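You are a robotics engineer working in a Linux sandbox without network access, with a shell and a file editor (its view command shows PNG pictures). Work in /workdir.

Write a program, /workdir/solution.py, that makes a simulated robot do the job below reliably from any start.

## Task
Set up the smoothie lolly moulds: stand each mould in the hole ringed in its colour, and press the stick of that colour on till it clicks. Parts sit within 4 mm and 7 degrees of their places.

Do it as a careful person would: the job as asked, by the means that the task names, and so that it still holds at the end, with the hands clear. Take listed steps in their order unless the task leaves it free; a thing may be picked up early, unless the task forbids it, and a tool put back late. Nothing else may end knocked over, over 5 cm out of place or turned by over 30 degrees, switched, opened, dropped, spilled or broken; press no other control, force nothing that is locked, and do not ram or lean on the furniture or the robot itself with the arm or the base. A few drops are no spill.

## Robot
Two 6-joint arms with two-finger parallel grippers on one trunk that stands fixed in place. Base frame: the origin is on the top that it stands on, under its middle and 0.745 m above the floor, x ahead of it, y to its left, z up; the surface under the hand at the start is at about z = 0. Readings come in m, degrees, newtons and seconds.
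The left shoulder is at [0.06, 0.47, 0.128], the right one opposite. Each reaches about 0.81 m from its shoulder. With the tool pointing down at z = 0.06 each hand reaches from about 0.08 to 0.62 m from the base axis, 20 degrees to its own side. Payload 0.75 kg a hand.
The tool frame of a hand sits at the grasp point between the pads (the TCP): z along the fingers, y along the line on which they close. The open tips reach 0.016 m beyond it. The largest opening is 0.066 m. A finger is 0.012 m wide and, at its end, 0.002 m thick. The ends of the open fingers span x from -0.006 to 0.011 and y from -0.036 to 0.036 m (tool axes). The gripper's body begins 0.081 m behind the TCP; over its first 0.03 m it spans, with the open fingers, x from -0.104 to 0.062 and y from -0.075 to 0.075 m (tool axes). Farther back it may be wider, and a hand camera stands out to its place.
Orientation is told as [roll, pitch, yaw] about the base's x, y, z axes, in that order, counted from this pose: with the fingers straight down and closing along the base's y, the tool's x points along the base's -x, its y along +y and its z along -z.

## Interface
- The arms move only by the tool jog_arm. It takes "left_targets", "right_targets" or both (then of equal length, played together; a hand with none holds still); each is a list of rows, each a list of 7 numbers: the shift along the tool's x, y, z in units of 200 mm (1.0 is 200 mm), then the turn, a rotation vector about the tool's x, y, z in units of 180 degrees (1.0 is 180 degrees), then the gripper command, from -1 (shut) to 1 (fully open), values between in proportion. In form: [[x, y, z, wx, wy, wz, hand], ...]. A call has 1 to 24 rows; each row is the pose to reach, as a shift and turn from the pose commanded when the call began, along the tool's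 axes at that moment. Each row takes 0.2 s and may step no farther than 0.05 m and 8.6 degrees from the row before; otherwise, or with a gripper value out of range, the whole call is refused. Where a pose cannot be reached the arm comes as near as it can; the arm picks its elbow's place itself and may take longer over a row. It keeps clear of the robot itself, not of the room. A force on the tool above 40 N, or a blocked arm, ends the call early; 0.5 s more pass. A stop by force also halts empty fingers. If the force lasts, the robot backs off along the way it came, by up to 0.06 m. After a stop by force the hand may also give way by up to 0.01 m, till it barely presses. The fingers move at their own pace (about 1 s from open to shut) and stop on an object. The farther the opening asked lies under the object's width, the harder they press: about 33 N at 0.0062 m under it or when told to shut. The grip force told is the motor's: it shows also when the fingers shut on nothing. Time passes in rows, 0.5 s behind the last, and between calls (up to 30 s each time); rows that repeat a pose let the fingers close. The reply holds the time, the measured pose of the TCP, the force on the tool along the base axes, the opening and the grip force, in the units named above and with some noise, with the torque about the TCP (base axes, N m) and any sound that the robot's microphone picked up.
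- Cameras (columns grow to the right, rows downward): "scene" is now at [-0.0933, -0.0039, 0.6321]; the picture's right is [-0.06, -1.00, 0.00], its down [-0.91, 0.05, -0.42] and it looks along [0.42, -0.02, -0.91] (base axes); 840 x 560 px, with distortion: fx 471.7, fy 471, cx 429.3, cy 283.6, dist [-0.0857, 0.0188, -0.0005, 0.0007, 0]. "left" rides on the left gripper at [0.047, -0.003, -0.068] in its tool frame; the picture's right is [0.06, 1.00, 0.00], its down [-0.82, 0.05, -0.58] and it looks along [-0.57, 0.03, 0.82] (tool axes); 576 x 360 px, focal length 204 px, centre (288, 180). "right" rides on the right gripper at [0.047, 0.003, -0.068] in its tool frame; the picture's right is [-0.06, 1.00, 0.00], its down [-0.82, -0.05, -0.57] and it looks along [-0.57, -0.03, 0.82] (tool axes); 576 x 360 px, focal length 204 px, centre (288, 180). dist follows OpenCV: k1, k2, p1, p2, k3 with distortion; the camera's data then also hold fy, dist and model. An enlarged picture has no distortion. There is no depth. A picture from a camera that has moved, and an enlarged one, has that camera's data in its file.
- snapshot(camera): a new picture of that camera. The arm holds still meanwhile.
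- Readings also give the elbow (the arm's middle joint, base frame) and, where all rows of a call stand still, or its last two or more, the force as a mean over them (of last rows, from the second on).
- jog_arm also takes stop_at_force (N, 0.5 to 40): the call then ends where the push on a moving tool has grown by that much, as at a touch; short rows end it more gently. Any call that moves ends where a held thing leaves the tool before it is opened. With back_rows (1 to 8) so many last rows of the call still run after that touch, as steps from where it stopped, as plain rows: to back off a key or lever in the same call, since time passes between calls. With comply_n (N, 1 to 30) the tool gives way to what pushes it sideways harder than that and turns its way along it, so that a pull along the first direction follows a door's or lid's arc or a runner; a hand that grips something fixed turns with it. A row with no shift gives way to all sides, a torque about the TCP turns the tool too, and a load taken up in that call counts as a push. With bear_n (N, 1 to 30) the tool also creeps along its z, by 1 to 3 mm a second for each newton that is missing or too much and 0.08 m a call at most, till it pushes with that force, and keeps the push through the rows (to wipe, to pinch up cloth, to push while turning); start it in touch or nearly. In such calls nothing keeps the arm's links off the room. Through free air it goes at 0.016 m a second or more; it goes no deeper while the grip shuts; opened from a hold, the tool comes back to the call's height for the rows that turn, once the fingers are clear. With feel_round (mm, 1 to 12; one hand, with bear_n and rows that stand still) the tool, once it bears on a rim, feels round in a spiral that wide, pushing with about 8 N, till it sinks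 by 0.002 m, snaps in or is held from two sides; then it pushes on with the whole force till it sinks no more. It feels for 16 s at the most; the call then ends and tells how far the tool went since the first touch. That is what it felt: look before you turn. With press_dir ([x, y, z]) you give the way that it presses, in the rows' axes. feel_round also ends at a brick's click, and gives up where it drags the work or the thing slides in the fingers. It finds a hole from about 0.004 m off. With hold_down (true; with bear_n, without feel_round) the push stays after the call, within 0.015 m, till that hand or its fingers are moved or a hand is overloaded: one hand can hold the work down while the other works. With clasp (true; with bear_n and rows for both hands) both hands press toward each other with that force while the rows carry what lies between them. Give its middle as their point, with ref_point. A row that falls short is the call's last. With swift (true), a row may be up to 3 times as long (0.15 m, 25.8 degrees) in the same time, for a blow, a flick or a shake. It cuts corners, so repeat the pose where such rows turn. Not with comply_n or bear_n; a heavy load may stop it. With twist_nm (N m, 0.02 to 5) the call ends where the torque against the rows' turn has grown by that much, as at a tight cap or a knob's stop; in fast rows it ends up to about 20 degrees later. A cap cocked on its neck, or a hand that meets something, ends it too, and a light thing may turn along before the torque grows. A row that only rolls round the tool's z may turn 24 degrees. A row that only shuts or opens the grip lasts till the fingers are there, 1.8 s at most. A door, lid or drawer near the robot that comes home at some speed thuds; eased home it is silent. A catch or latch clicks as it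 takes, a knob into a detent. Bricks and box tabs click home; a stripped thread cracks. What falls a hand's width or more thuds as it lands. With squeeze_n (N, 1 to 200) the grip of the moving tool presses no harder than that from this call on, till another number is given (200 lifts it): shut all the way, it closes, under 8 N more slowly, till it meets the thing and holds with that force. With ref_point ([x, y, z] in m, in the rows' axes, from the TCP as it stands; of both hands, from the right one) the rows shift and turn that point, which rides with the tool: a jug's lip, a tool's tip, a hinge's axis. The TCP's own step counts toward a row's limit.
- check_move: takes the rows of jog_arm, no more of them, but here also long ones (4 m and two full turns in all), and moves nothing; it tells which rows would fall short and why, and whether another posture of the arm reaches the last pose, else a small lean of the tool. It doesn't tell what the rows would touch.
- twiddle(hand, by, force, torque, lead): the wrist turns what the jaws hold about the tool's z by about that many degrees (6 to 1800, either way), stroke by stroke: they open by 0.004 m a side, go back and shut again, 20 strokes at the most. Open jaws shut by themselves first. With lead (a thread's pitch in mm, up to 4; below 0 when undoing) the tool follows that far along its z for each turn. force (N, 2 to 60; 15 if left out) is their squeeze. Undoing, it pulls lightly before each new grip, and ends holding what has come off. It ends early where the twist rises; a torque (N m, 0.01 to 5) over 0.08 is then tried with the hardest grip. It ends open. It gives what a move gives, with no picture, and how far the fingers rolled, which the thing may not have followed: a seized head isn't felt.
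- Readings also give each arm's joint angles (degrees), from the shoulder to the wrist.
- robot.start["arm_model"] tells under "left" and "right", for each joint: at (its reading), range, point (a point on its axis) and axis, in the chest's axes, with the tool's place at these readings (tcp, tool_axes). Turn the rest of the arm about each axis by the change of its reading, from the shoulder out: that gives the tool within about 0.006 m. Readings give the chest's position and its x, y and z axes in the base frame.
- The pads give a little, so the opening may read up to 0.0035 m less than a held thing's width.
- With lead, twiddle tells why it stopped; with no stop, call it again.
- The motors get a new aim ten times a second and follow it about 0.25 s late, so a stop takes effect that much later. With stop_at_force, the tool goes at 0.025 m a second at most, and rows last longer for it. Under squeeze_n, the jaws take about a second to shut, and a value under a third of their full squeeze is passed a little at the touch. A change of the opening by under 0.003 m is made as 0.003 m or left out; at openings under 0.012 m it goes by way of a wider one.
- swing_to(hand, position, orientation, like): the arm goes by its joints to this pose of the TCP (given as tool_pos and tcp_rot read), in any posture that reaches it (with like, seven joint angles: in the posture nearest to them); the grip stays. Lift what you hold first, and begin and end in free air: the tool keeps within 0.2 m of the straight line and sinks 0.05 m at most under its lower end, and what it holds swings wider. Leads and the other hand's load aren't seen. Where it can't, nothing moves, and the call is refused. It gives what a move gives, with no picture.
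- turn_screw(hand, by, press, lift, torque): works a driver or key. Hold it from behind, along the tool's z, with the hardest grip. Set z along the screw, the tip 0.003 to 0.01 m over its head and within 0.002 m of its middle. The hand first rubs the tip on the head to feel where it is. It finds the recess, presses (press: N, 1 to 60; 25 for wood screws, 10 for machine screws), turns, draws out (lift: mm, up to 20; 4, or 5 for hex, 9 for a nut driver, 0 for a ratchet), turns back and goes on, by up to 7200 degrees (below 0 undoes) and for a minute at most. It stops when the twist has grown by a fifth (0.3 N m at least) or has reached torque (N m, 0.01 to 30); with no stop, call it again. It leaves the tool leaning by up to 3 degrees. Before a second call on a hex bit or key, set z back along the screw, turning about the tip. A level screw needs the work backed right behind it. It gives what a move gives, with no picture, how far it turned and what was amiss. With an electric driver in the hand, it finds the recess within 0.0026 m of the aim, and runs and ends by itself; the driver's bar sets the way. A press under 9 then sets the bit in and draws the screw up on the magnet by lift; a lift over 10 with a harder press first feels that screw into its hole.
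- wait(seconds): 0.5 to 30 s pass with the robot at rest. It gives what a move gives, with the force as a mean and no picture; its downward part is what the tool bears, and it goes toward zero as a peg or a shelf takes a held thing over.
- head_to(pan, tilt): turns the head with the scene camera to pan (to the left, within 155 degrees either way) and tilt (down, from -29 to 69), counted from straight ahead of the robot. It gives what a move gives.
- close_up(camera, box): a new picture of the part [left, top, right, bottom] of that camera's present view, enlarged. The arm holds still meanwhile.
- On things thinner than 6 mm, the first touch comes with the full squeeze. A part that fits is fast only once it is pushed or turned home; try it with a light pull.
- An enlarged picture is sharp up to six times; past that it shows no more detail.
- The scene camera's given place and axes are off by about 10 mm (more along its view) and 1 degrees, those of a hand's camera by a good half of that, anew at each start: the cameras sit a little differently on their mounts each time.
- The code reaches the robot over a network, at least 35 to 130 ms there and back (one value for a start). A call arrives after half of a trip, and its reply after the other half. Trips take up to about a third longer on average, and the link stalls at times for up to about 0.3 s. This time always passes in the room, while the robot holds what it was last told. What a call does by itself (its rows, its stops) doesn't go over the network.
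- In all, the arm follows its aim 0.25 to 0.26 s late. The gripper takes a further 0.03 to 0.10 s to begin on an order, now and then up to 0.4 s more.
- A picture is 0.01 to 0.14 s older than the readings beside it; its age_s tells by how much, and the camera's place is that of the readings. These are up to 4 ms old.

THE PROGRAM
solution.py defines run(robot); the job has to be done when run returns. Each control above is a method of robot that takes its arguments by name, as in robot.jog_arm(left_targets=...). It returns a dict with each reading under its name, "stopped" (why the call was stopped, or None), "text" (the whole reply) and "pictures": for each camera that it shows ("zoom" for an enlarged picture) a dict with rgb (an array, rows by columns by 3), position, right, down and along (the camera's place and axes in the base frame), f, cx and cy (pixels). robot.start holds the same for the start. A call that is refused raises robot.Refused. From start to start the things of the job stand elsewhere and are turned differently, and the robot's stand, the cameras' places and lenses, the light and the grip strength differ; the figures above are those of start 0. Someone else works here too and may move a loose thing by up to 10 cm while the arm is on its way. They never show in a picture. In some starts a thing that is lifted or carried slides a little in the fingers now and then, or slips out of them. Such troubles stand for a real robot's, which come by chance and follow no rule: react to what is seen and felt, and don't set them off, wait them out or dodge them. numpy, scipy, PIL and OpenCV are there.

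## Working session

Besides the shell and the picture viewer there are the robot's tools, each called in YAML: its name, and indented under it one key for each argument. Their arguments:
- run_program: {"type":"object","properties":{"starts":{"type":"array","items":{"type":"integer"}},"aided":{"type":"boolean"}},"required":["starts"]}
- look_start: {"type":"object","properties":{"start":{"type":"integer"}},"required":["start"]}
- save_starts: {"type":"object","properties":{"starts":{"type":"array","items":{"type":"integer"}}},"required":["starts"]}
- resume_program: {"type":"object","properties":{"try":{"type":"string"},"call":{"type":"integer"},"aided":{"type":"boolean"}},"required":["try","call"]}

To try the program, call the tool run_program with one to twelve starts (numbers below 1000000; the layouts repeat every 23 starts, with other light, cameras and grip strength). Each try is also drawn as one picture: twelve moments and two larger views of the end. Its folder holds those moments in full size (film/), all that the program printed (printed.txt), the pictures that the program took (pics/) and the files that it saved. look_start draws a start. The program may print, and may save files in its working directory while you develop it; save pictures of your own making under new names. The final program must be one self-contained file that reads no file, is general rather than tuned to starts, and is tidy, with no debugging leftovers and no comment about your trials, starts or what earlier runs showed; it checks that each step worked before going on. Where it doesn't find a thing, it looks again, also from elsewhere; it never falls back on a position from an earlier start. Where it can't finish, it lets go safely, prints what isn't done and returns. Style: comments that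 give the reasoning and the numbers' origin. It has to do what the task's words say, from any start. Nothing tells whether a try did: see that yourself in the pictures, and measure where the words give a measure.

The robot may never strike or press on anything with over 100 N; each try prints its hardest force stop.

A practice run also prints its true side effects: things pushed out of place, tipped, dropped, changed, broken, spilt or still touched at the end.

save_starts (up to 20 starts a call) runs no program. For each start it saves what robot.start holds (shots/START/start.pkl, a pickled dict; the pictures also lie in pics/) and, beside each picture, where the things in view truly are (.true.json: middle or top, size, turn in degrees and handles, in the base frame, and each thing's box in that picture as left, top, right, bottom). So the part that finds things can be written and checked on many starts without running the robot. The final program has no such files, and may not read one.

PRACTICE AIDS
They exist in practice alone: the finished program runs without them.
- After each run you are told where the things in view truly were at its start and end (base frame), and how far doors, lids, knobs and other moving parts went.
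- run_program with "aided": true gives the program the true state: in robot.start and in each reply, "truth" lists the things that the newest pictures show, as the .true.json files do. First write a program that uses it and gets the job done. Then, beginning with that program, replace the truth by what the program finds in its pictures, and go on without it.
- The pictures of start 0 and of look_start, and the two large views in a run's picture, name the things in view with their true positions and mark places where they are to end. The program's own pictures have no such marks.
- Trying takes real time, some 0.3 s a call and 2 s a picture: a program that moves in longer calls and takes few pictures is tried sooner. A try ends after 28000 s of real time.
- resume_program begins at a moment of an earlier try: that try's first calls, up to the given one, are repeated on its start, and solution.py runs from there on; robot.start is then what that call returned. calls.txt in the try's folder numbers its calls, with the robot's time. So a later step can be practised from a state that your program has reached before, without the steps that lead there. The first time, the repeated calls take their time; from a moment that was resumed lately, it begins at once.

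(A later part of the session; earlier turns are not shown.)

run_program:
  starts: [87,91,85,73,76,69,70,77,80,82,89,84]
  aided: true

```text
start 87: the program ran to its end; ended at 165 s after 115 calls; force stops 0; side effects: none; picture: runs/017_start87/film.png
truly, at the start (base frame, m): red lolly mould middle [0.344, 0.145, 0.055], turned 112.0 degrees; orange lolly mould middle [0.224, 0.431, 0.018], turned 6.0 degrees; yellow lolly mould middle [0.301, 0.232, 0.055], turned -146.0 degrees; green lolly mould middle [0.302, 0.369, 0.055], turned 141.0 degrees; blue lolly mould middle [0.173, 0.277, 0.055], turned 66.0 degrees; purple lolly mould middle [0.441, 0.333, 0.018], turned 64.0 degrees; red lolly stick middle [0.246, -0.185, 0.076], turned -102.0 degrees; orange lolly stick middle [0.321, -0.185, 0.076], turned -79.0 degrees; yellow lolly stick middle [0.171, -0.105, 0.076], turned -86.0 degrees; green lolly stick middle [0.171, -0.185, 0.076], turned -93.0 degrees; blue lolly stick middle [0.246, -0.105, 0.076], turned -100.0 degrees; purple lolly stick middle [0.321, -0.105, 0.076], turned -77.0 degrees; grey drying board middle [0.246, 0.07, 0.039], turned -90.0 degrees; lolly stand middle [0.226, 0.07, 0.037], turned -90.0 degrees; lolly leaflet middle [0.517, 0.098, 0.133], turned -94.0 degrees; green towel middle [0.311, -0.468, 0.021], its own corners [[0.352, -0.556, 0.001], [0.276, -0.555, 0.004], [0.221, -0.526, 0.003], [0.349, -0.392, 0.002]], 21% lying open
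truly, at the end (base frame, m): red lolly mould middle [0.344, 0.145, 0.055], turned 112.0 degrees; orange lolly mould middle [0.224, 0.431, 0.018], turned 6.0 degrees; yellow lolly mould middle [0.301, 0.232, 0.055], turned -146.0 degrees; green lolly mould middle [0.302, 0.369, 0.055], turned 141.0 degrees; blue lolly mould middle [0.173, 0.277, 0.055], turned 66.0 degrees; purple lolly mould middle [0.441, 0.333, 0.018], turned 64.0 degrees; red lolly stick middle [0.246, -0.185, 0.076], turned -102.0 degrees; orange lolly stick middle [0.321, -0.185, 0.076], turned -79.0 degrees; yellow lolly stick middle [0.171, -0.105, 0.076], turned -86.0 degrees; green lolly stick middle [0.171, -0.185, 0.076], turned -93.0 degrees; blue lolly stick middle [0.246, -0.105, 0.076], turned -100.0 degrees; purple lolly stick middle [0.321, -0.105, 0.076], turned -77.0 degrees; lolly stand middle [0.226, 0.07, 0.037], turned -90.0 degrees; grey drying board middle [0.246, 0.07, 0.039], turned -90.0 degrees; green towel middle [0.311, -0.468, 0.021], its own corners [[0.352, -0.556, 0.001], [0.276, -0.555, 0.004], [0.221, -0.526, 0.003], [0.349, -0.392, 0.002]], 21% lying open; lolly leaflet middle [0.517, 0.098, 0.133], turned -94.0 degrees
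the left hand's camera did not see enough
the left hand's camera did not see enough
ork
    dbg("SETBACK", setback)
    ~~~^^^^^^^^^^^^^^^^^^^^
  File "solution.py", line 1976, in dbg
    if STATE["sb"].count(str(args[1])) >= 3 or len(STATE["sb"]) > 7: raise RuntimeError("dev stop: " + str(args[1]))
                                                                     ^^^^^^^^^^^^^^^^^^^^^^^^^^^^^^^^^^^^^^^^^^^^^^^
RuntimeError: dev stop: the left hand's camera did not see enough

start 91: the program ran to its end; ended at 626 s after 437 calls; force stops 0; side effects: none; picture: runs/017_start91/film.png
truly, at the start (base frame, m): red lolly mould middle [0.299, 0.149, 0.055], turned 127.0 degrees; orange lolly mould middle [0.184, 0.204, 0.055], turned 115.0 degrees; yellow lolly mould middle [0.339, 0.065, 0.055], turned 36.0 degrees; green lolly mould middle [0.344, 0.35, 0.018], turned 15.0 degrees; blue lolly mould middle [0.048, 0.17, 0.018], turned -100.0 degrees; purple lolly mould middle [0.295, 0.304, 0.043], turned -150.0 degrees; red lolly stick middle [0.246, -0.285, 0.076], turned -102.0 degrees; orange lolly stick middle [0.321, -0.285, 0.076], turned -79.0 degrees; yellow lolly stick middle [0.171, -0.205, 0.076], turned -86.0 degrees; green lolly stick middle [0.171, -0.285, 0.076], turned -93.0 degrees; blue lolly stick middle [0.246, -0.205, 0.076], turned -100.0 degrees; purple lolly stick middle [0.321, -0.205, 0.076], turned -77.0 degrees; lolly leaflet middle [0.499, 0.01, 0.133], turned -88.0 degrees; lolly stand middle [0.226, -0.03, 0.037], turned -90.0 degrees; grey drying board middle [0.246, -0.03, 0.039], turned -90.0 degrees
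truly, at the end (base frame, m): red lolly mould middle [0.192, 0.038, 0.061], turned 33.0 degrees; orange lolly mould middle [0.192, -0.03, 0.061], turned 17.0 degrees; yellow lolly mould middle [0.192, -0.098, 0.061], turned 57.0 degrees; green lolly mould middle [0.26, 0.038, 0.061], turned 118.0 degrees; blue lolly mould middle [0.259, -0.031, 0.061], turned -135.0 degrees; purple lolly mould middle [0.261, -0.097, 0.061], turned 133.0 degrees; red lolly stick middle [0.192, 0.038, 0.097], turned -90.0 degrees; orange lolly stick middle [0.192, -0.03, 0.097], turned -90.0 degrees; yellow lolly stick middle [0.192, -0.098, 0.097], turned -91.0 degrees; green lolly stick middle [0.26, 0.038, 0.097], turned -90.0 degrees; blue lolly stick middle [0.259, -0.031, 0.097], turned -90.0 degrees; purple lolly stick middle [0.261, -0.097, 0.097], turned -90.0 degrees; green towel middle [0.311, -0.568, 0.021], its own corners [[0.352, -0.656, 0.001], [0.276, -0.655, 0.004], [0.221, -0.626, 0.003], [0.349, -0.492, 0.002]], 21% lying open
the left arm fell short of its aim
All six moulds stand in their holes, with their sticks clicked on.

start 85: the program ran to its end; ended at 669 s after 467 calls; force stops 0; side effects: none; picture: runs/017_start85/film.png
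truly, at the start (base frame, m): red lolly mould middle [0.355, 0.085, 0.055], turned 87.0 degrees; orange lolly mould middle [0.181, 0.391, 0.018], turned -8.0 degrees; yellow lolly mould middle [0.355, 0.004, 0.055], turned -36.0 degrees; green lolly mould middle [0.317, 0.255, 0.055], turned -173.0 degrees; blue lolly mould middle [0.062, 0.194, 0.018], turned 91.0 degrees; purple lolly mould middle [0.39, 0.344, 0.043], turned 92.0 degrees; red lolly stick middle [0.246, -0.235, 0.076], turned -102.0 degrees; orange lolly stick middle [0.321, -0.235, 0.076], turned -79.0 degrees; yellow lolly stick middle [0.171, -0.155, 0.076], turned -86.0 degrees; green lolly stick middle [0.171, -0.235, 0.076], turned -93.0 degrees; blue lolly stick middle [0.246, -0.155, 0.076], turned -100.0 degrees; purple lolly stick middle [0.321, -0.155, 0.076], turned -77.0 degrees; green towel middle [0.311, -0.518, 0.021], its own corners [[0.351, -0.607, 0.001], [0.276, -0.605, 0.004], [0.221, -0.576, 0.003], [0.349, -0.442, 0.002]], 21% lying open; lolly stand middle [0.226, 0.02, 0.037], turned -90.0 degrees; lolly leaflet middle [0.511, 0.0, 0.133], turned -89.0 degrees; grey drying board middle [0.246, 0.02, 0.039], turned -90.0 degrees
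truly, at the end (base frame, m): red lolly mould middle [0.192, 0.089, 0.061], turned 58.0 degrees; orange lolly mould middle [0.192, 0.019, 0.061], turned 135.0 degrees; yellow lolly mould middle [0.191, -0.049, 0.061], turned 43.0 degrees; green lolly mould middle [0.261, 0.089, 0.061], turned 158.0 degrees; blue lolly mould middle [0.261, 0.021, 0.061], turned 135.0 degrees; purple lolly mould middle [0.26, -0.048, 0.061], turned 19.0 degrees; red lolly stick middle [0.192, 0.089, 0.097], turned -90.0 degrees; orange lolly stick middle [0.192, 0.019, 0.097], turned -89.0 degrees; yellow lolly stick middle [0.191, -0.049, 0.097], turned -90.0 degrees; green lolly stick middle [0.261, 0.089, 0.097], turned -91.0 degrees; blue lolly stick middle [0.261, 0.021, 0.097], turned -91.0 degrees; purple lolly stick middle [0.26, -0.048, 0.097], turned -90.0 degrees; green towel middle [0.311, -0.518, 0.021], its own corners [[0.351, -0.607, 0.001], [0.276, -0.605, 0.004], [0.221, -0.576, 0.003], [0.349, -0.442, 0.002]], 21% lying open
the orange mould cannot be set down there as it sits in the fingers
there is no place to put the orange mould down
All six moulds stand in their holes, with their sticks clicked on.

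start 73: the program ran to its end; ended at 630 s after 471 calls; force stops 0; side effects: none; picture: runs/017_start73/film.png
truly, at the start (base frame, m): red lolly mould middle [0.338, 0.117, 0.055], turned -146.0 degrees; orange lolly mould middle [0.207, 0.332, 0.018], turned 16.0 degrees; yellow lolly mould middle [0.253, 0.117, 0.055], turned -115.0 degrees; green lolly mould middle [0.339, 0.322, 0.043], turned -153.0 degrees; blue lolly mould middle [0.13, 0.14, 0.055], turned 44.0 degrees; purple lolly mould middle [0.366, 0.23, 0.055], turned -44.0 degrees; red lolly stick middle [0.246, -0.285, 0.076], turned -102.0 degrees; orange lolly stick middle [0.321, -0.285, 0.076], turned -79.0 degrees; yellow lolly stick middle [0.171, -0.205, 0.076], turned -86.0 degrees; green lolly stick middle [0.171, -0.285, 0.076], turned -93.0 degrees; blue lolly stick middle [0.246, -0.205, 0.076], turned -100.0 degrees; purple lolly stick middle [0.321, -0.205, 0.076], turned -77.0 degrees; lolly leaflet middle [0.492, -0.088, 0.133], turned -90.0 degrees; lolly stand middle [0.226, -0.03, 0.037], turned -90.0 degrees; grey drying board middle [0.246, -0.03, 0.039], turned -90.0 degrees
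truly, at the end (base frame, m): red lolly mould middle [0.191, 0.038, 0.061], turned 137.0 degrees; orange lolly mould middle [0.192, -0.03, 0.061], turned -179.0 degrees; yellow lolly mould middle [0.192, -0.099, 0.061], turned -127.0 degrees; green lolly mould middle [0.261, 0.039, 0.061], turned 162.0 degrees; blue lolly mould middle [0.259, -0.031, 0.061], turned 75.0 degrees; purple lolly mould middle [0.26, -0.098, 0.061], turned -92.0 degrees; red lolly stick middle [0.191, 0.038, 0.097], turned -91.0 degrees; orange lolly stick middle [0.192, -0.029, 0.097], turned -90.0 degrees; yellow lolly stick middle [0.192, -0.099, 0.097], turned -90.0 degrees; green lolly stick middle [0.261, 0.039, 0.097], turned -90.0 degrees; blue lolly stick middle [0.259, -0.031, 0.097], turned -90.0 degrees; purple lolly stick middle [0.26, -0.098, 0.097], turned -90.0 degrees; green towel middle [0.311, -0.568, 0.021], its own corners [[0.351, -0.657, 0.001], [0.276, -0.655, 0.004], [0.221, -0.626, 0.003], [0.349, -0.492, 0.002]], 21% lying open
the left arm fell short of its aim
All six moulds stand in their holes, with their sticks clicked on.

start 76: the program ran to its end; ended at 559 s after 405 calls; force stops 0; side effects: none; picture: runs/017_start76/film.png
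truly, at the start (base frame, m): red lolly mould middle [0.347, 0.183, 0.055], turned 158.0 degrees; orange lolly mould middle [0.196, 0.381, 0.018], turned 5.0 degrees; yellow lolly mould middle [0.262, 0.173, 0.055], turned -92.0 degrees; green lolly mould middle [0.355, 0.352, 0.043], turned 156.0 degrees; blue lolly mould middle [0.121, 0.184, 0.055], turned 130.0 degrees; purple lolly mould middle [0.273, 0.379, 0.043], turned -112.0 degrees; red lolly stick middle [0.246, -0.235, 0.076], turned -102.0 degrees; orange lolly stick middle [0.321, -0.235, 0.076], turned -79.0 degrees; yellow lolly stick middle [0.171, -0.155, 0.076], turned -86.0 degrees; green lolly stick middle [0.171, -0.235, 0.076], turned -93.0 degrees; blue lolly stick middle [0.246, -0.155, 0.076], turned -100.0 degrees; purple lolly stick middle [0.321, -0.155, 0.076], turned -77.0 degrees; lolly leaflet middle [0.511, -0.072, 0.133], turned -93.0 degrees; grey drying board middle [0.246, 0.02, 0.039], turned -90.0 degrees; lolly stand middle [0.226, 0.02, 0.037], turned -90.0 degrees
truly, at the end (base frame, m): red lolly mould middle [0.192, 0.088, 0.061], turned 63.0 degrees; orange lolly mould middle [0.192, 0.02, 0.061], turned 179.0 degrees; yellow lolly mould middle [0.193, -0.048, 0.061], turned -167.0 degrees; green lolly mould middle [0.261, 0.087, 0.061], turned 105.0 degrees; blue lolly mould middle [0.26, 0.02, 0.061], turned -166.0 degrees; purple lolly mould middle [0.26, -0.048, 0.061], turned -174.0 degrees; red lolly stick middle [0.192, 0.088, 0.097], turned -89.0 degrees; orange lolly stick middle [0.192, 0.02, 0.097], turned -90.0 degrees; yellow lolly stick middle [0.193, -0.048, 0.097], turned -90.0 degrees; green lolly stick middle [0.261, 0.087, 0.097], turned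 -89.0 degrees; blue lolly stick middle [0.26, 0.02, 0.097], turned -90.0 degrees; purple lolly stick middle [0.26, -0.048, 0.097], turned -90.0 degrees; green towel middle [0.311, -0.518, 0.021], its own corners [[0.352, -0.606, 0.001], [0.276, -0.605, 0.004], [0.221, -0.576, 0.003], [0.349, -0.442, 0.002]], 21% lying open
All six moulds stand in their holes, with their sticks clicked on.

start 69: the program ran to its end; ended at 529 s after 382 calls; force stops 0; side effects: none; picture: runs/017_start69/film.png
truly, at the start (base frame, m): red lolly mould middle [0.281, 0.194, 0.055], turned 123.0 degrees; orange lolly mould middle [0.097, 0.244, 0.043], turned -5.0 degrees; yellow lolly mould middle [0.34, -0.022, 0.055], turned -28.0 degrees; green lolly mould middle [0.402, 0.276, 0.043], turned 3.0 degrees; blue lolly mould middle [0.199, 0.234, 0.055], turned 123.0 degrees; purple lolly mould middle [0.288, 0.347, 0.043], turned -69.0 degrees; red lolly stick middle [0.246, -0.235, 0.076], turned -102.0 degrees; orange lolly stick middle [0.321, -0.235, 0.076], turned -79.0 degrees; yellow lolly stick middle [0.171, -0.155, 0.076], turned -86.0 degrees; green lolly stick middle [0.171, -0.235, 0.076], turned -93.0 degrees; blue lolly stick middle [0.246, -0.155, 0.076], turned -100.0 degrees; purple lolly stick middle [0.321, -0.155, 0.076], turned -77.0 degrees; grey drying board middle [0.246, 0.02, 0.039], turned -90.0 degrees; lolly stand middle [0.226, 0.02, 0.037], turned -90.0 degrees; lolly leaflet middle [0.514, -0.007, 0.133], turned -90.0 degrees; green towel middle [0.311, -0.518, 0.021], its own corners [[0.352, -0.606, 0.001], [0.276, -0.605, 0.004], [0.221, -0.576, 0.003], [0.349, -0.442, 0.002]], 21% lying open
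truly, at the end (base frame, m): red lolly mould middle [0.193, 0.088, 0.061], turned 78.0 degrees; orange lolly mould middle [0.193, 0.02, 0.061], turned 32.0 degrees; yellow lolly mould middle [0.192, -0.048, 0.061], turned 42.0 degrees; green lolly mould middle [0.26, 0.088, 0.061], turned -20.0 degrees; blue lolly mould middle [0.26, 0.02, 0.061], turned 121.0 degrees; purple lolly mould middle [0.26, -0.048, 0.061], turned -117.0 degrees; red lolly stick middle [0.193, 0.088, 0.097], turned -91.0 degrees; orange lolly stick middle [0.193, 0.02, 0.097], turned -91.0 degrees; yellow lolly stick middle [0.192, -0.048, 0.097], turned -90.0 degrees; green lolly stick middle [0.26, 0.088, 0.097], turned -90.0 degrees; blue lolly stick middle [0.26, 0.02, 0.097], turned -90.0 degrees; purple lolly stick middle [0.26, -0.048, 0.097], turned -90.0 degrees; green towel middle [0.311, -0.518, 0.021], its own corners [[0.352, -0.606, 0.001], [0.276, -0.605, 0.004], [0.221, -0.576, 0.003], [0.349, -0.442, 0.002]], 21% lying open
All six moulds stand in their holes, with their sticks clicked on.

start 70: the program ran to its end; ended at 546 s after 399 calls; force stops 0; side effects: none; picture: runs/017_start70/film.png
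truly, at the start (base frame, m): red lolly mould middle [0.341, 0.072, 0.055], turned 156.0 degrees; orange lolly mould middle [0.074, 0.295, 0.043], turned -117.0 degrees; yellow lolly mould middle [0.355, 0.205, 0.055], turned -44.0 degrees; green lolly mould middle [0.302, 0.36, 0.055], turned -170.0 degrees; blue lolly mould middle [0.15, 0.256, 0.055], turned 35.0 degrees; purple lolly mould middle [0.384, 0.397, 0.043], turned -105.0 degrees; red lolly stick middle [0.246, -0.185, 0.076], turned -102.0 degrees; orange lolly stick middle [0.321, -0.185, 0.076], turned -79.0 degrees; yellow lolly stick middle [0.171, -0.105, 0.076], turned -86.0 degrees; green lolly stick middle [0.171, -0.185, 0.076], turned -93.0 degrees; blue lolly stick middle [0.246, -0.105, 0.076], turned -100.0 degrees; purple lolly stick middle [0.321, -0.105, 0.076], turned -77.0 degrees; lolly stand middle [0.226, 0.07, 0.037], turned -90.0 degrees; lolly leaflet middle [0.513, 0.125, 0.133], turned -93.0 degrees; grey drying board middle [0.246, 0.07, 0.039], turned -90.0 degrees; green towel middle [0.311, -0.468, 0.021], its own corners [[0.352, -0.556, 0.001], [0.276, -0.555, 0.004], [0.221, -0.526, 0.003], [0.349, -0.392, 0.002]], 21% lying open
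truly, at the end (base frame, m): red lolly mould middle [0.192, 0.139, 0.061], turned 178.0 degrees; orange lolly mould middle [0.193, 0.069, 0.061], turned -13.0 degrees; yellow lolly mould middle [0.191, 0.001, 0.061], turned -135.0 degrees; green lolly mould middle [0.26, 0.139, 0.061], turned 170.0 degrees; blue lolly mould middle [0.26, 0.069, 0.061], turned 18.0 degrees; purple lolly mould middle [0.26, 0.002, 0.061], turned -153.0 degrees; red lolly stick middle [0.192, 0.139, 0.097], turned -89.0 degrees; orange lolly stick middle [0.193, 0.069, 0.097], turned -91.0 degrees; yellow lolly stick middle [0.191, 0.001, 0.097], turned -90.0 degrees; green lolly stick middle [0.26, 0.139, 0.097], turned -90.0 degrees; blue lolly stick middle [0.26, 0.069, 0.097], turned -91.0 degrees; purple lolly stick middle [0.26, 0.002, 0.097], turned -90.0 degrees; green towel middle [0.311, -0.468, 0.021], its own corners [[0.352, -0.556, 0.001], [0.276, -0.555, 0.004], [0.221, -0.526, 0.003], [0.349, -0.392, 0.002]], 21% lying open
All six moulds stand in their holes, with their sticks clicked on.

start 77: the program ran to its end; ended at 553 s after 414 calls; force stops 0; side effects: none; picture: runs/017_start77/film.png
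truly, at the start (base frame, m): red lolly mould middle [0.384, 0.173, 0.055], turned -168.0 degrees; orange lolly mould middle [0.128, 0.316, 0.043], turned 71.0 degrees; yellow lolly mould middle [0.296, 0.25, 0.055], turned -90.0 degrees; green lolly mould middle [0.322, 0.426, 0.018], turned 10.0 degrees; blue lolly mould middle [0.218, 0.25, 0.055], turned -90.0 degrees; purple lolly mould middle [0.443, 0.361, 0.043], turned -92.0 degrees; red lolly stick middle [0.296, -0.185, 0.076], turned -102.0 degrees; orange lolly stick middle [0.371, -0.185, 0.076], turned -79.0 degrees; yellow lolly stick middle [0.221, -0.105, 0.076], turned -86.0 degrees; green lolly stick middle [0.221, -0.185, 0.076], turned -93.0 degrees; blue lolly stick middle [0.296, -0.105, 0.076], turned -100.0 degrees; purple lolly stick middle [0.371, -0.105, 0.076], turned -77.0 degrees; lolly stand middle [0.276, 0.07, 0.037], turned -90.0 degrees; grey drying board middle [0.296, 0.07, 0.039], turned -90.0 degrees; lolly leaflet middle [0.56, 0.013, 0.133], turned -90.0 degrees; green towel middle [0.361, -0.468, 0.021], its own corners [[0.402, -0.556, 0.001], [0.326, -0.555, 0.004], [0.271, -0.526, 0.003], [0.399, -0.392, 0.002]], 21% lying open
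truly, at the end (base frame, m): red lolly mould middle [0.242, 0.138, 0.061], turned -165.0 degrees; orange lolly mould middle [0.242, 0.07, 0.061], turned 86.0 degrees; yellow lolly mould middle [0.242, 0.002, 0.061], turned -94.0 degrees; green lolly mould middle [0.31, 0.137, 0.061], turned -169.0 degrees; blue lolly mould middle [0.31, 0.07, 0.061], turned -102.0 degrees; purple lolly mould middle [0.309, 0.001, 0.061], turned -135.0 degrees; red lolly stick middle [0.242, 0.138, 0.097], turned -90.0 degrees; orange lolly stick middle [0.242, 0.07, 0.097], turned -90.0 degrees; yellow lolly stick middle [0.242, 0.002, 0.097], turned -90.0 degrees; green lolly stick middle [0.31, 0.137, 0.097], turned -89.0 degrees; blue lolly stick middle [0.31, 0.07, 0.097], turned -90.0 degrees; purple lolly stick middle [0.309, 0.001, 0.097], turned -91.0 degrees; green towel middle [0.361, -0.468, 0.021], its own corners [[0.402, -0.556, 0.001], [0.326, -0.555, 0.004], [0.271, -0.526, 0.003], [0.399, -0.392, 0.002]], 21% lying open
All six moulds stand in their holes, with their sticks clicked on.

start 80: the program ran to its end; ended at 625 s after 449 calls; force stops 0; side effects: none; picture: runs/017_start80/film.png
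truly, at the start (base frame, m): red lolly mould middle [0.383, -0.113, 0.055], turned 6.0 degrees; orange lolly mould middle [0.124, 0.108, 0.043], turned -115.0 degrees; yellow lolly mould middle [0.311, 0.072, 0.055], turned -121.0 degrees; green lolly mould middle [0.415, 0.176, 0.055], turned 171.0 degrees; blue lolly mould middle [0.199, 0.046, 0.055], turned 95.0 degrees; purple lolly mould middle [0.331, 0.174, 0.055], turned -69.0 degrees; red lolly stick middle [0.296, -0.385, 0.076], turned -102.0 degrees; orange lolly stick middle [0.371, -0.385, 0.076], turned -79.0 degrees; yellow lolly stick middle [0.221, -0.305, 0.076], turned -86.0 degrees; green lolly stick middle [0.221, -0.385, 0.076], turned -93.0 degrees; blue lolly stick middle [0.296, -0.305, 0.076], turned -100.0 degrees; purple lolly stick middle [0.371, -0.305, 0.076], turned -77.0 degrees; grey drying board middle [0.296, -0.13, 0.039], turned -90.0 degrees; lolly stand middle [0.276, -0.13, 0.037], turned -90.0 degrees; lolly leaflet middle [0.565, -0.089, 0.133], turned -89.0 degrees; green towel middle [0.361, -0.668, 0.021], its own corners [[0.402, -0.756, 0.001], [0.326, -0.755, 0.004], [0.271, -0.726, 0.003], [0.399, -0.592, 0.002]], 21% lying open
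truly, at the end (base frame, m): red lolly mould middle [0.242, -0.061, 0.061], turned 10.0 degrees; orange lolly mould middle [0.242, -0.13, 0.061], turned -80.0 degrees; yellow lolly mould middle [0.242, -0.198, 0.061], turned -112.0 degrees; green lolly mould middle [0.31, -0.061, 0.061], turned 153.0 degrees; blue lolly mould middle [0.31, -0.131, 0.061], turned 19.0 degrees; purple lolly mould middle [0.31, -0.198, 0.061], turned 172.0 degrees; red lolly stick middle [0.242, -0.061, 0.097], turned -90.0 degrees; orange lolly stick middle [0.242, -0.13, 0.097], turned -90.0 degrees; yellow lolly stick middle [0.242, -0.198, 0.097], turned -90.0 degrees; green lolly stick middle [0.31, -0.061, 0.097], turned -91.0 degrees; blue lolly stick middle [0.31, -0.131, 0.097], turned -91.0 degrees; purple lolly stick middle [0.31, -0.198, 0.097], turned -90.0 degrees; green towel middle [0.361, -0.668, 0.021], its own corners [[0.402, -0.756, 0.001], [0.326, -0.755, 0.004], [0.271, -0.726, 0.003], [0.399, -0.592, 0.002]], 21% lying open; grey drying board middle [0.296, -0.13, 0.039], turned -90.0 degrees; lolly stand middle [0.276, -0.13, 0.037], turned -90.0 degrees
the red lolly is not where it was expected
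All six moulds stand in their holes, with their sticks clicked on.

start 82: the program ran to its end; ended at 634 s after 469 calls; force stops 0; side effects: none; picture: runs/017_start82/film.png
truly, at the start (base frame, m): red lolly mould middle [0.351, 0.123, 0.055], turned 160.0 degrees; orange lolly mould middle [0.174, 0.24, 0.055], turned 117.0 degrees; yellow lolly mould middle [0.4, 0.028, 0.055], turned 140.0 degrees; green lolly mould middle [0.387, 0.327, 0.018], turned 12.0 degrees; blue lolly mould middle [0.249, 0.142, 0.055], turned -9.0 degrees; purple lolly mould middle [0.319, 0.309, 0.043], turned -94.0 degrees; red lolly stick middle [0.296, -0.285, 0.076], turned -102.0 degrees; orange lolly stick middle [0.371, -0.285, 0.076], turned -79.0 degrees; yellow lolly stick middle [0.221, -0.205, 0.076], turned -86.0 degrees; green lolly stick middle [0.221, -0.285, 0.076], turned -93.0 degrees; blue lolly stick middle [0.296, -0.205, 0.076], turned -100.0 degrees; purple lolly stick middle [0.371, -0.205, 0.076], turned -77.0 degrees; lolly stand middle [0.276, -0.03, 0.037], turned -90.0 degrees; grey drying board middle [0.296, -0.03, 0.039], turned -90.0 degrees; lolly leaflet middle [0.549, 0.008, 0.133], turned -91.0 degrees; green towel middle [0.361, -0.568, 0.021], its own corners [[0.402, -0.656, 0.001], [0.326, -0.655, 0.004], [0.271, -0.626, 0.003], [0.399, -0.492, 0.002]], 21% lying open
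truly, at the end (base frame, m): red lolly mould middle [0.243, 0.038, 0.061], turned 156.0 degrees; orange lolly mould middle [0.242, -0.03, 0.061], turned 129.0 degrees; yellow lolly mould middle [0.243, -0.098, 0.061], turned 136.0 degrees; green lolly mould middle [0.31, 0.038, 0.061], turned 121.0 degrees; blue lolly mould middle [0.309, -0.031, 0.061], turned -15.0 degrees; purple lolly mould middle [0.31, -0.098, 0.061], turned -126.0 degrees; red lolly stick middle [0.243, 0.038, 0.097], turned -90.0 degrees; orange lolly stick middle [0.242, -0.03, 0.097], turned -91.0 degrees; yellow lolly stick middle [0.243, -0.098, 0.097], turned -90.0 degrees; green lolly stick middle [0.31, 0.038, 0.097], turned -90.0 degrees; blue lolly stick middle [0.309, -0.031, 0.097], turned -91.0 degrees; purple lolly stick middle [0.31, -0.098, 0.097], turned -90.0 degrees; green towel middle [0.361, -0.568, 0.021], its own corners [[0.402, -0.656, 0.001], [0.326, -0.655, 0.004], [0.271, -0.626, 0.003], [0.399, -0.492, 0.002]], 21% lying open
the green mould is not where it was expected
All six moulds stand in their holes, with their sticks clicked on.

start 89: the program ran to its end; ended at 570 s after 407 calls; force stops 0; side effects: none; picture: runs/017_start89/film.png
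truly, at the start (base frame, m): red lolly mould middle [0.341, 0.078, 0.055], turned -169.0 degrees; orange lolly mould middle [0.105, 0.352, 0.043], turned 88.0 degrees; yellow lolly mould middle [0.348, -0.02, 0.055], turned 136.0 degrees; green lolly mould middle [0.382, 0.353, 0.043], turned -57.0 degrees; blue lolly mould middle [0.19, 0.191, 0.055], turned -123.0 degrees; purple lolly mould middle [0.36, 0.25, 0.055], turned -118.0 degrees; red lolly stick middle [0.246, -0.235, 0.076], turned -102.0 degrees; orange lolly stick middle [0.321, -0.235, 0.076], turned -79.0 degrees; yellow lolly stick middle [0.171, -0.155, 0.076], turned -86.0 degrees; green lolly stick middle [0.171, -0.235, 0.076], turned -93.0 degrees; blue lolly stick middle [0.246, -0.155, 0.076], turned -100.0 degrees; purple lolly stick middle [0.321, -0.155, 0.076], turned -77.0 degrees; green towel middle [0.311, -0.518, 0.021], its own corners [[0.351, -0.607, 0.001], [0.276, -0.605, 0.004], [0.221, -0.576, 0.003], [0.349, -0.442, 0.002]], 21% lying open; lolly stand middle [0.226, 0.02, 0.037], turned -90.0 degrees; grey drying board middle [0.246, 0.02, 0.039], turned -90.0 degrees; lolly leaflet middle [0.504, -0.059, 0.133], turned -91.0 degrees
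truly, at the end (base frame, m): red lolly mould middle [0.193, 0.088, 0.061], turned 114.0 degrees; orange lolly mould middle [0.192, 0.02, 0.061], turned 176.0 degrees; yellow lolly mould middle [0.192, -0.048, 0.061], turned -144.0 degrees; green lolly mould middle [0.261, 0.089, 0.061], turned -102.0 degrees; blue lolly mould middle [0.261, 0.02, 0.061], turned -131.0 degrees; purple lolly mould middle [0.26, -0.048, 0.061], turned -172.0 degrees; red lolly stick middle [0.193, 0.088, 0.097], turned -92.0 degrees; orange lolly stick middle [0.192, 0.02, 0.097], turned -91.0 degrees; yellow lolly stick middle [0.192, -0.048, 0.097], turned -90.0 degrees; green lolly stick middle [0.261, 0.089, 0.097], turned -91.0 degrees; blue lolly stick middle [0.261, 0.02, 0.097], turned -90.0 degrees; purple lolly stick middle [0.26, -0.048, 0.097], turned -90.0 degrees; green towel middle [0.311, -0.518, 0.021], its own corners [[0.351, -0.607, 0.001], [0.276, -0.605, 0.004], [0.221, -0.576, 0.003], [0.349, -0.442, 0.002]], 21% lying open
All six moulds stand in their holes, with their sticks clicked on.

start 84: the program ran to its end; ended at 574 s after 414 calls; force stops 0; side effects: none; picture: runs/017_start84/film.png
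truly, at the start (base frame, m): red lolly mould middle [0.362, 0.117, 0.055], turned -10.0 degrees; orange lolly mould middle [0.171, 0.33, 0.018], turned 5.0 degrees; yellow lolly mould middle [0.345, -0.011, 0.055], turned 55.0 degrees; green lolly mould middle [0.363, 0.214, 0.055], turned 102.0 degrees; blue lolly mould middle [0.18, 0.178, 0.055], turned -123.0 degrees; purple lolly mould middle [0.281, 0.195, 0.055], turned 88.0 degrees; red lolly stick middle [0.246, -0.285, 0.076], turned -102.0 degrees; orange lolly stick middle [0.321, -0.285, 0.076], turned -79.0 degrees; yellow lolly stick middle [0.171, -0.205, 0.076], turned -86.0 degrees; green lolly stick middle [0.171, -0.285, 0.076], turned -93.0 degrees; blue lolly stick middle [0.246, -0.205, 0.076], turned -100.0 degrees; purple lolly stick middle [0.321, -0.205, 0.076], turned -77.0 degrees; lolly leaflet middle [0.512, 0.087, 0.133], turned -90.0 degrees; lolly stand middle [0.226, -0.03, 0.037], turned -90.0 degrees; grey drying board middle [0.246, -0.03, 0.039], turned -90.0 degrees
truly, at the end (base frame, m): red lolly mould middle [0.192, 0.038, 0.061], turned -102.0 degrees; orange lolly mould middle [0.192, -0.03, 0.061], turned 151.0 degrees; yellow lolly mould middle [0.192, -0.098, 0.061], turned 85.0 degrees; green lolly mould middle [0.261, 0.038, 0.061], turned 82.0 degrees; blue lolly mould middle [0.26, -0.031, 0.061], turned -140.0 degrees; purple lolly mould middle [0.26, -0.098, 0.061], turned 58.0 degrees; red lolly stick middle [0.192, 0.038, 0.097], turned -91.0 degrees; orange lolly stick middle [0.192, -0.03, 0.097], turned -89.0 degrees; yellow lolly stick middle [0.192, -0.098, 0.097], turned -91.0 degrees; green lolly stick middle [0.261, 0.038, 0.097], turned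 -91.0 degrees; blue lolly stick middle [0.26, -0.031, 0.097], turned -90.0 degrees; purple lolly stick middle [0.26, -0.098, 0.097], turned -90.0 degrees; green towel middle [0.311, -0.568, 0.021], its own corners [[0.352, -0.656, 0.001], [0.276, -0.655, 0.004], [0.221, -0.626, 0.003], [0.349, -0.492, 0.002]], 21% lying open
All six moulds stand in their holes, with their sticks clicked on.
```

```bash
cd /workdir; for d in runs/017_*; do echo "== $d"; grep -E "SETBACK|MOVED|EVENT|END|Error" $d/dbg.txt | cut -c1-170; done
```

```text
== runs/017_start69
[382 p114] END cpu 31.68 clock 527.8
== runs/017_start70
[399 p114] END cpu 34.31 clock 544.3
== runs/017_start73
[216 p69] SETBACK the left arm fell short of its aim
[471 p142] END cpu 42.55 clock 629.1
== runs/017_start76
[405 p119] END cpu 39 clock 557.4
== runs/017_start77
[414 p114] END cpu 34.39 clock 551.9
== runs/017_start80
[348 p94] SETBACK the red lolly is not where it was expected
[449 p130] END cpu 32.24 clock 623.6
== runs/017_start82
[140 p68] SETBACK the green mould is not where it was expected
[398 p130] MOVED red lolly mould jog_arm [0.242, 0.038, 0.062] 8 156 -> [0.243, 0.038, 0.061] 0 156
[398 p130] MOVED red lolly stick jog_arm [0.242, 0.043, 0.098] 8 -90 -> [0.243, 0.038, 0.097] 0 -90
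[469 p151] END cpu 46.97 clock 632.9
== runs/017_start84
[414 p121] END cpu 43.26 clock 572.9
== runs/017_start85
[208 p68] SETBACK the orange mould cannot be set down there as it sits in the fingers
[211 p69] SETBACK there is no place to put the orange mould down
[216 p69] MOVED orange lolly mould jog_arm [0.198, 0.237, 0.063] 128 32 -> [0.198, 0.22, 0.03] 85 -9
[467 p144] END cpu 46.68 clock 667.6
== runs/017_start87
[40 p29] SETBACK the left hand's camera did not see enough
[78 p56] SETBACK the left hand's camera did not see enough
    dbg("SETBACK", setback)
    if STATE["sb"].count(str(args[1])) >= 3 or len(STATE["sb"]) > 7: raise RuntimeError("dev stop: " + str(args[1]))
RuntimeError: dev stop: the left hand's camera did not see enough
[115 p80] END cpu 40.86 clock 165.2
== runs/017_start89
[407 p115] END cpu 37.2 clock 568.5
== runs/017_start91
[136 p55] SETBACK the left arm fell short of its aim
[437 p140] END cpu 36.38 clock 625.2
```

```bash
cd /workdir; ls; ls src dev; wc -l src/*.py; cat runs/017_start87/printed.txt | head -50; head -c 6000 runs/017_start87/dbg.txt
```

```text
dev
pics
runs
shots
solution.py
src
start0
dev:
__pycache__
all_plan.sh
all_scene.sh
b1.py
b2.py
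b3.py
bench.py
build.py
c1.py
c10.py
c11.py
c12.py
c13.py
c2.py
c3.py
c4.py
c5.py
c6.py
c7.py
c8.py
c9.py
cases.py
d1.py
d2.py
d3.py
d4.py
d5.py
d6.py
d7.py
d8.py
d9.py
ed.py
ev.sh
ex.py
fit0.py
geo.py
hooks.py
load.py
m0.png
m1.png
m2.png
m3.png
mont.py
plot.py
shape.py
shape2.py
shape3.py
shape4.py
show.py
src_v1
src_v2
stiff.py
t.png
t2.png
t_plan.py
t_relay.py
t_scene.py
t_track.py
tile.py
x_off.py
x_push.py

src:
__pycache__
a_base.py
b_things.py
c_kin.py
d_vision.py
e_arm.py
f_scene.py
g_plan.py
h_job.py
i_job.py
   70 src/a_base.py
  253 src/b_things.py
   66 src/c_kin.py
  273 src/d_vision.py
  265 src/e_arm.py
  307 src/f_scene.py
  291 src/g_plan.py
  248 src/h_job.py
  155 src/i_job.py
 1928 total
the left hand's camera did not see enough
the left hand's camera did not see enough
ork
    dbg("SETBACK", setback)
    ~~~^^^^^^^^^^^^^^^^^^^^
  File "solution.py", line 1976, in dbg
    if STATE["sb"].count(str(args[1])) >= 3 or len(STATE["sb"]) > 7: raise RuntimeError("dev stop: " + str(args[1]))
                                                                     ^^^^^^^^^^^^^^^^^^^^^^^^^^^^^^^^^^^^^^^^^^^^^^^
RuntimeError: dev stop: the left hand's camera did not see enough

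[6 p4] stand q1.00 n567 [-0. -0. -0.]
[7 p5] locate purple-stick q0.87 n166 tilt0.4 TRUE-err[ 0.3  0.  -0.8] t0 0.02531 1
[8 p6] locate blue-stick q0.86 n146 tilt0.3 TRUE-err[ 0.2 -0.  -0.7] t0 0.02419 3
[9 p7] locate green-stick q0.93 n162 tilt0.6 TRUE-err[ 0.1  0.  -0.7] t0 0.02844 2
[10 p8] locate yellow-stick q0.93 n154 tilt0.4 TRUE-err[-0.   0.1 -0.4] t0 0.02604 3
[11 p9] locate orange-stick q0.95 n174 tilt0.4 TRUE-err[ 0.1  0.1 -0.7] t0 0.02314 4
[12 p10] locate red-stick q0.97 n173 tilt0.4 TRUE-err[ 0.3 -0.1 -1. ] t0 0.02808 2
[13 p11] locate purple-mould None 0 1
[14 p12] locate blue-mould q0.91 n292 tilt0.2 TRUE-err[-0.1 -0.1  0.2] t0 0.046 3
[15 p13] locate green-mould q0.86 n288 tilt0.2 TRUE-err[-0.6 -0.7  0.8] t0 0.04352 1
[16 p14] locate yellow-mould q0.89 n288 tilt0.7 TRUE-err[ 0.4  0.  -0.1] t0 0.049 4
[19 p17] locate orange-mould q0.39 n92 tilt85.0 TRUE-err[-37.2 -36.2  -0.2] t85 0.001127 7
[20 p18] locate red-mould q0.87 n275 tilt0.2 TRUE-err[-0.7 -0.3  0.6] t0 0.04361 1
[21 p19] locate purple-mould None 0 1
[24 p22] locate orange-mould q0.39 n91 tilt84.9 TRUE-err[-37.1 -36.2  -0.2] t85 0.001092 7
[26 p23] sight left q1.00 n190 q1.00 n190 d[  0.8  -1.6 -10.7] tilt0.0
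[29 p24] sight left q1.00 n132 q1.00 n132 d[-5.7 -1.   4.8] tilt0.0
[31 p25] sight left q0.96 n150 q0.96 n150 d[-3.2 -0.5  0.7] tilt0.0
[33 p26] sight left q0.93 n196 q0.93 n196 d[ 3.   1.1 -0.8] tilt0.0
[35 p27] sight left q0.92 n134 q0.92 n134 d[ 1.2 -4.4  0.9] tilt0.0
[38 p28] sight left q0.87 n123 q0.87 n123 d[ 0.9 -1.  -0.6] tilt0.0
[40 p29] sight left q1.00 n204 q1.00 n204 d[ 0.  -0.8  0.1] tilt0.0
[40 p29] SETBACK the left hand's camera did not see enough
[44 p31] stand q1.00 n567 [ 0. -0. -0.]
[45 p32] confirm blue-mould q0.96 n298 d[ 0.  0. -0.] tilt0.3 TRUE-err[-0.  -0.   0.2] t0
[46 p33] confirm green-mould q0.84 n277 d[-0.4 -0.3  0.6] tilt0.2 TRUE-err[-1.  -1.1  1.4] t0
[47 p34] confirm yellow-mould q0.92 n291 d[ 0.1  0.1 -0.1] tilt0.7 TRUE-err[ 0.5  0.1 -0.2] t0
[48 p35] confirm red-mould q0.89 n272 d[-0.4 -0.1  0.5] tilt0.2 TRUE-err[-1.1 -0.4  1.1] t0
[49 p36] confirm purple-stick q0.85 n150 d[ 0.2 -0.1 -0.3] tilt0.4 TRUE-err[ 0.5 -0.1 -1.1] t0
[50 p37] confirm blue-stick q0.85 n144 d[ 0.2 -0.1 -0.3] tilt0.4 TRUE-err[ 0.3 -0.  -1. ] t0
[51 p38] confirm green-stick q0.93 n163 d[ 0.1 -0.1 -0.2] tilt0.6 TRUE-err[ 0.2 -0.  -0.9] t0
[52 p39] confirm yellow-stick q0.93 n157 d[-0. -0.  0.] tilt0.4 TRUE-err[-0.1  0.1 -0.4] t0
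[53 p40] confirm orange-stick q0.91 n168 d[ 0.1 -0.1 -0.2] tilt0.5 TRUE-err[ 0.2 -0.  -0.8] t0
[54 p41] confirm red-stick q0.97 n175 d[ 0.2 -0.1 -0.3] tilt0.4 TRUE-err[ 0.5 -0.2 -1.3] t0
[55 p42] locate purple-mould None 0 1
[58 p45] locate orange-mould q0.40 n93 tilt84.9 TRUE-err[-37.  -36.1  -0.3] t85 0.00118 8
[59 p46] locate purple-mould None 0 1
[62 p49] locate orange-mould q0.41 n96 tilt84.9 TRUE-err[-37.  -36.1  -0.2] t85 0.001296 8
[64 p50] sight left q1.00 n191 q1.00 n191 d[ 0.9 -1.  -9.2] tilt0.0
[67 p51] sight left q1.00 n137 q0.99 n136 d[-4.5 -1.9  4.7] tilt0.0
[69 p52] sight left q0.99 n133 q0.99 n133 d[-0.6 -0.5 -1. ] tilt0.0
[71 p53] sight left q1.00 n160 q1.00 n160 d[2.1 1.8 0.5] tilt0.0
[73 p54] sight left q0.98 n126 q0.98 n126 d[-1.  -3.3  0.3] tilt0.0
[75 p55] sight left q0.93 n136 q0.93 n136 d[ 1.4 -2.   1.7] tilt0.0
[78 p56] sight left q0.87 n123 q0.87 n123 d[ 0.  -0.5 -0.4] tilt0.0
[78 p56] SETBACK the left hand's camera did not see enough
[82 p58] stand q1.00 n567 [-0.  0. -0.]
[83 p59] confirm blue-mould q0.96 n298 d[ 0.  0. -0.] tilt0.3 TRUE-err[-0.   0.   0.2] t0
[84 p60] confirm green-mould q0.85 n281 d[-0.4 -0.3  0.5] tilt0.2 TRUE-err[-1.  -1.   1.4] t0
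[85 p61] confirm yellow-mould q0.90 n284 d[ 0.   0.  -0.1] tilt0.7 TRUE-err[ 0.5  0.1 -0.2] t0
[86 p62] confirm red-mould q0.91 n278 d[-0.3 -0.1  0.4] tilt0.2 TRUE-err[-1.  -0.4  1.1] t0
[87 p63] confirm purple-stick q0.85 n149 d[ 0.2 -0.  -0.2] tilt0.4 TRUE-err[ 0.4 -0.  -1.1] t0
[88 p64] confirm blue-stick q0.85 n145 d[ 0.2 -0.1 -0.3] tilt0.4 TRUE-err[ 0.4 -0.1 -1. ] t0
[89 p65] confirm green-stick q0.92 n162 d[ 0.1 -0.1 -0.3] tilt0.6 TRUE-err[ 0.2 -0.1 -0.9] t0
[90 p66] confirm yellow-stick q0.93 n156 d[ 0. -0.  0.] tilt0.4 TRUE-err[-0.   0.1 -0.4] t0
[91 p67] confirm orange-stick q0.87 n160 d[ 0.1 -0.1 -0.2] tilt0.5 TRUE-err[ 0.2 -0.  -0.8] t0
[92 p68] confirm red-stick q0.97 n174 d[ 0.2 -0.1 -0.4] tilt0.4 TRUE-err[ 0.5 -0.2 -1.3] t0
[93 p69] locate purple-mould None 0 1
[96 p72] locate orange-mould q0.72 n173 tilt85.3 TRUE-err[-0.8 -0.1  0.1] t85 0.01518 8
[97 p73] locate purple-mould None 0 1
[99 p74] sight left q1.00 n191 q1.00 n191 d[ 0.7 -1.  -9.4] tilt0.0
[102 p75] sight left q1.00 n136 q1.00 n136 d[-4.3 -1.7  4.4] tilt0.0
[104 p76] sight left q0.99 n131 q0.99 n131 d[-0.5 -0.1 -1.1] tilt0.0
[106 p77] sight left q1.00 n162 q1.00 n162 d[2.4 1.7 0.4] tilt0.0
[108 p78] sight left q0.99 n132 q0.99 n132 d[-1.1 -3.9 -0. ] tilt0.0
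[111 p79] sight left q0.80 n109 q0.80 n109 d[ 0.3 -1.1  1.7] tilt0.0
[115 p80] sight left q0.87 n124 q0.87 n124 d[ 1.  -0.2 -0.4] tilt0.0
[115 p80] Traceback (most recent call last):
  File "solution.py", line 1904, in work
    self.calibrate()
    ~~~~~~~~~~~~~~^^
  File "solution.py", line 1866, in calibrate
    handler.calibrate()
    ~~~~~~~~~~~~~~~~~^^
  File "solution.py", line 1573, in calibrate
    raise Setback(f"the {arm.side} hand's camera did not see enough")
<run_path>.Setback: the left hand's camera did not see enough

During handling of the above exception, another exception occurred:

Traceback (most recent call last):
  File "solution.py", line 2009, in run
    try: _run(_Spy(robot))
         ~~~~^^^^^^^^^^^^^
  File "solution.py", line 1924, in run
    job.work()
    ~~~~~~~~^^
  File "solution.py", line 1912, in work
    dbg("SETBACK", setback)
    ~~~^^^^^^^^^^^^^^^^^^^^
  File "solution.py", line 1976, in dbg
    if STATE["sb"].count(str(args[1])) >= 3 or len(STATE["sb"]) > 7: raise RuntimeError("dev stop: " + str(args[1]))
                               
```

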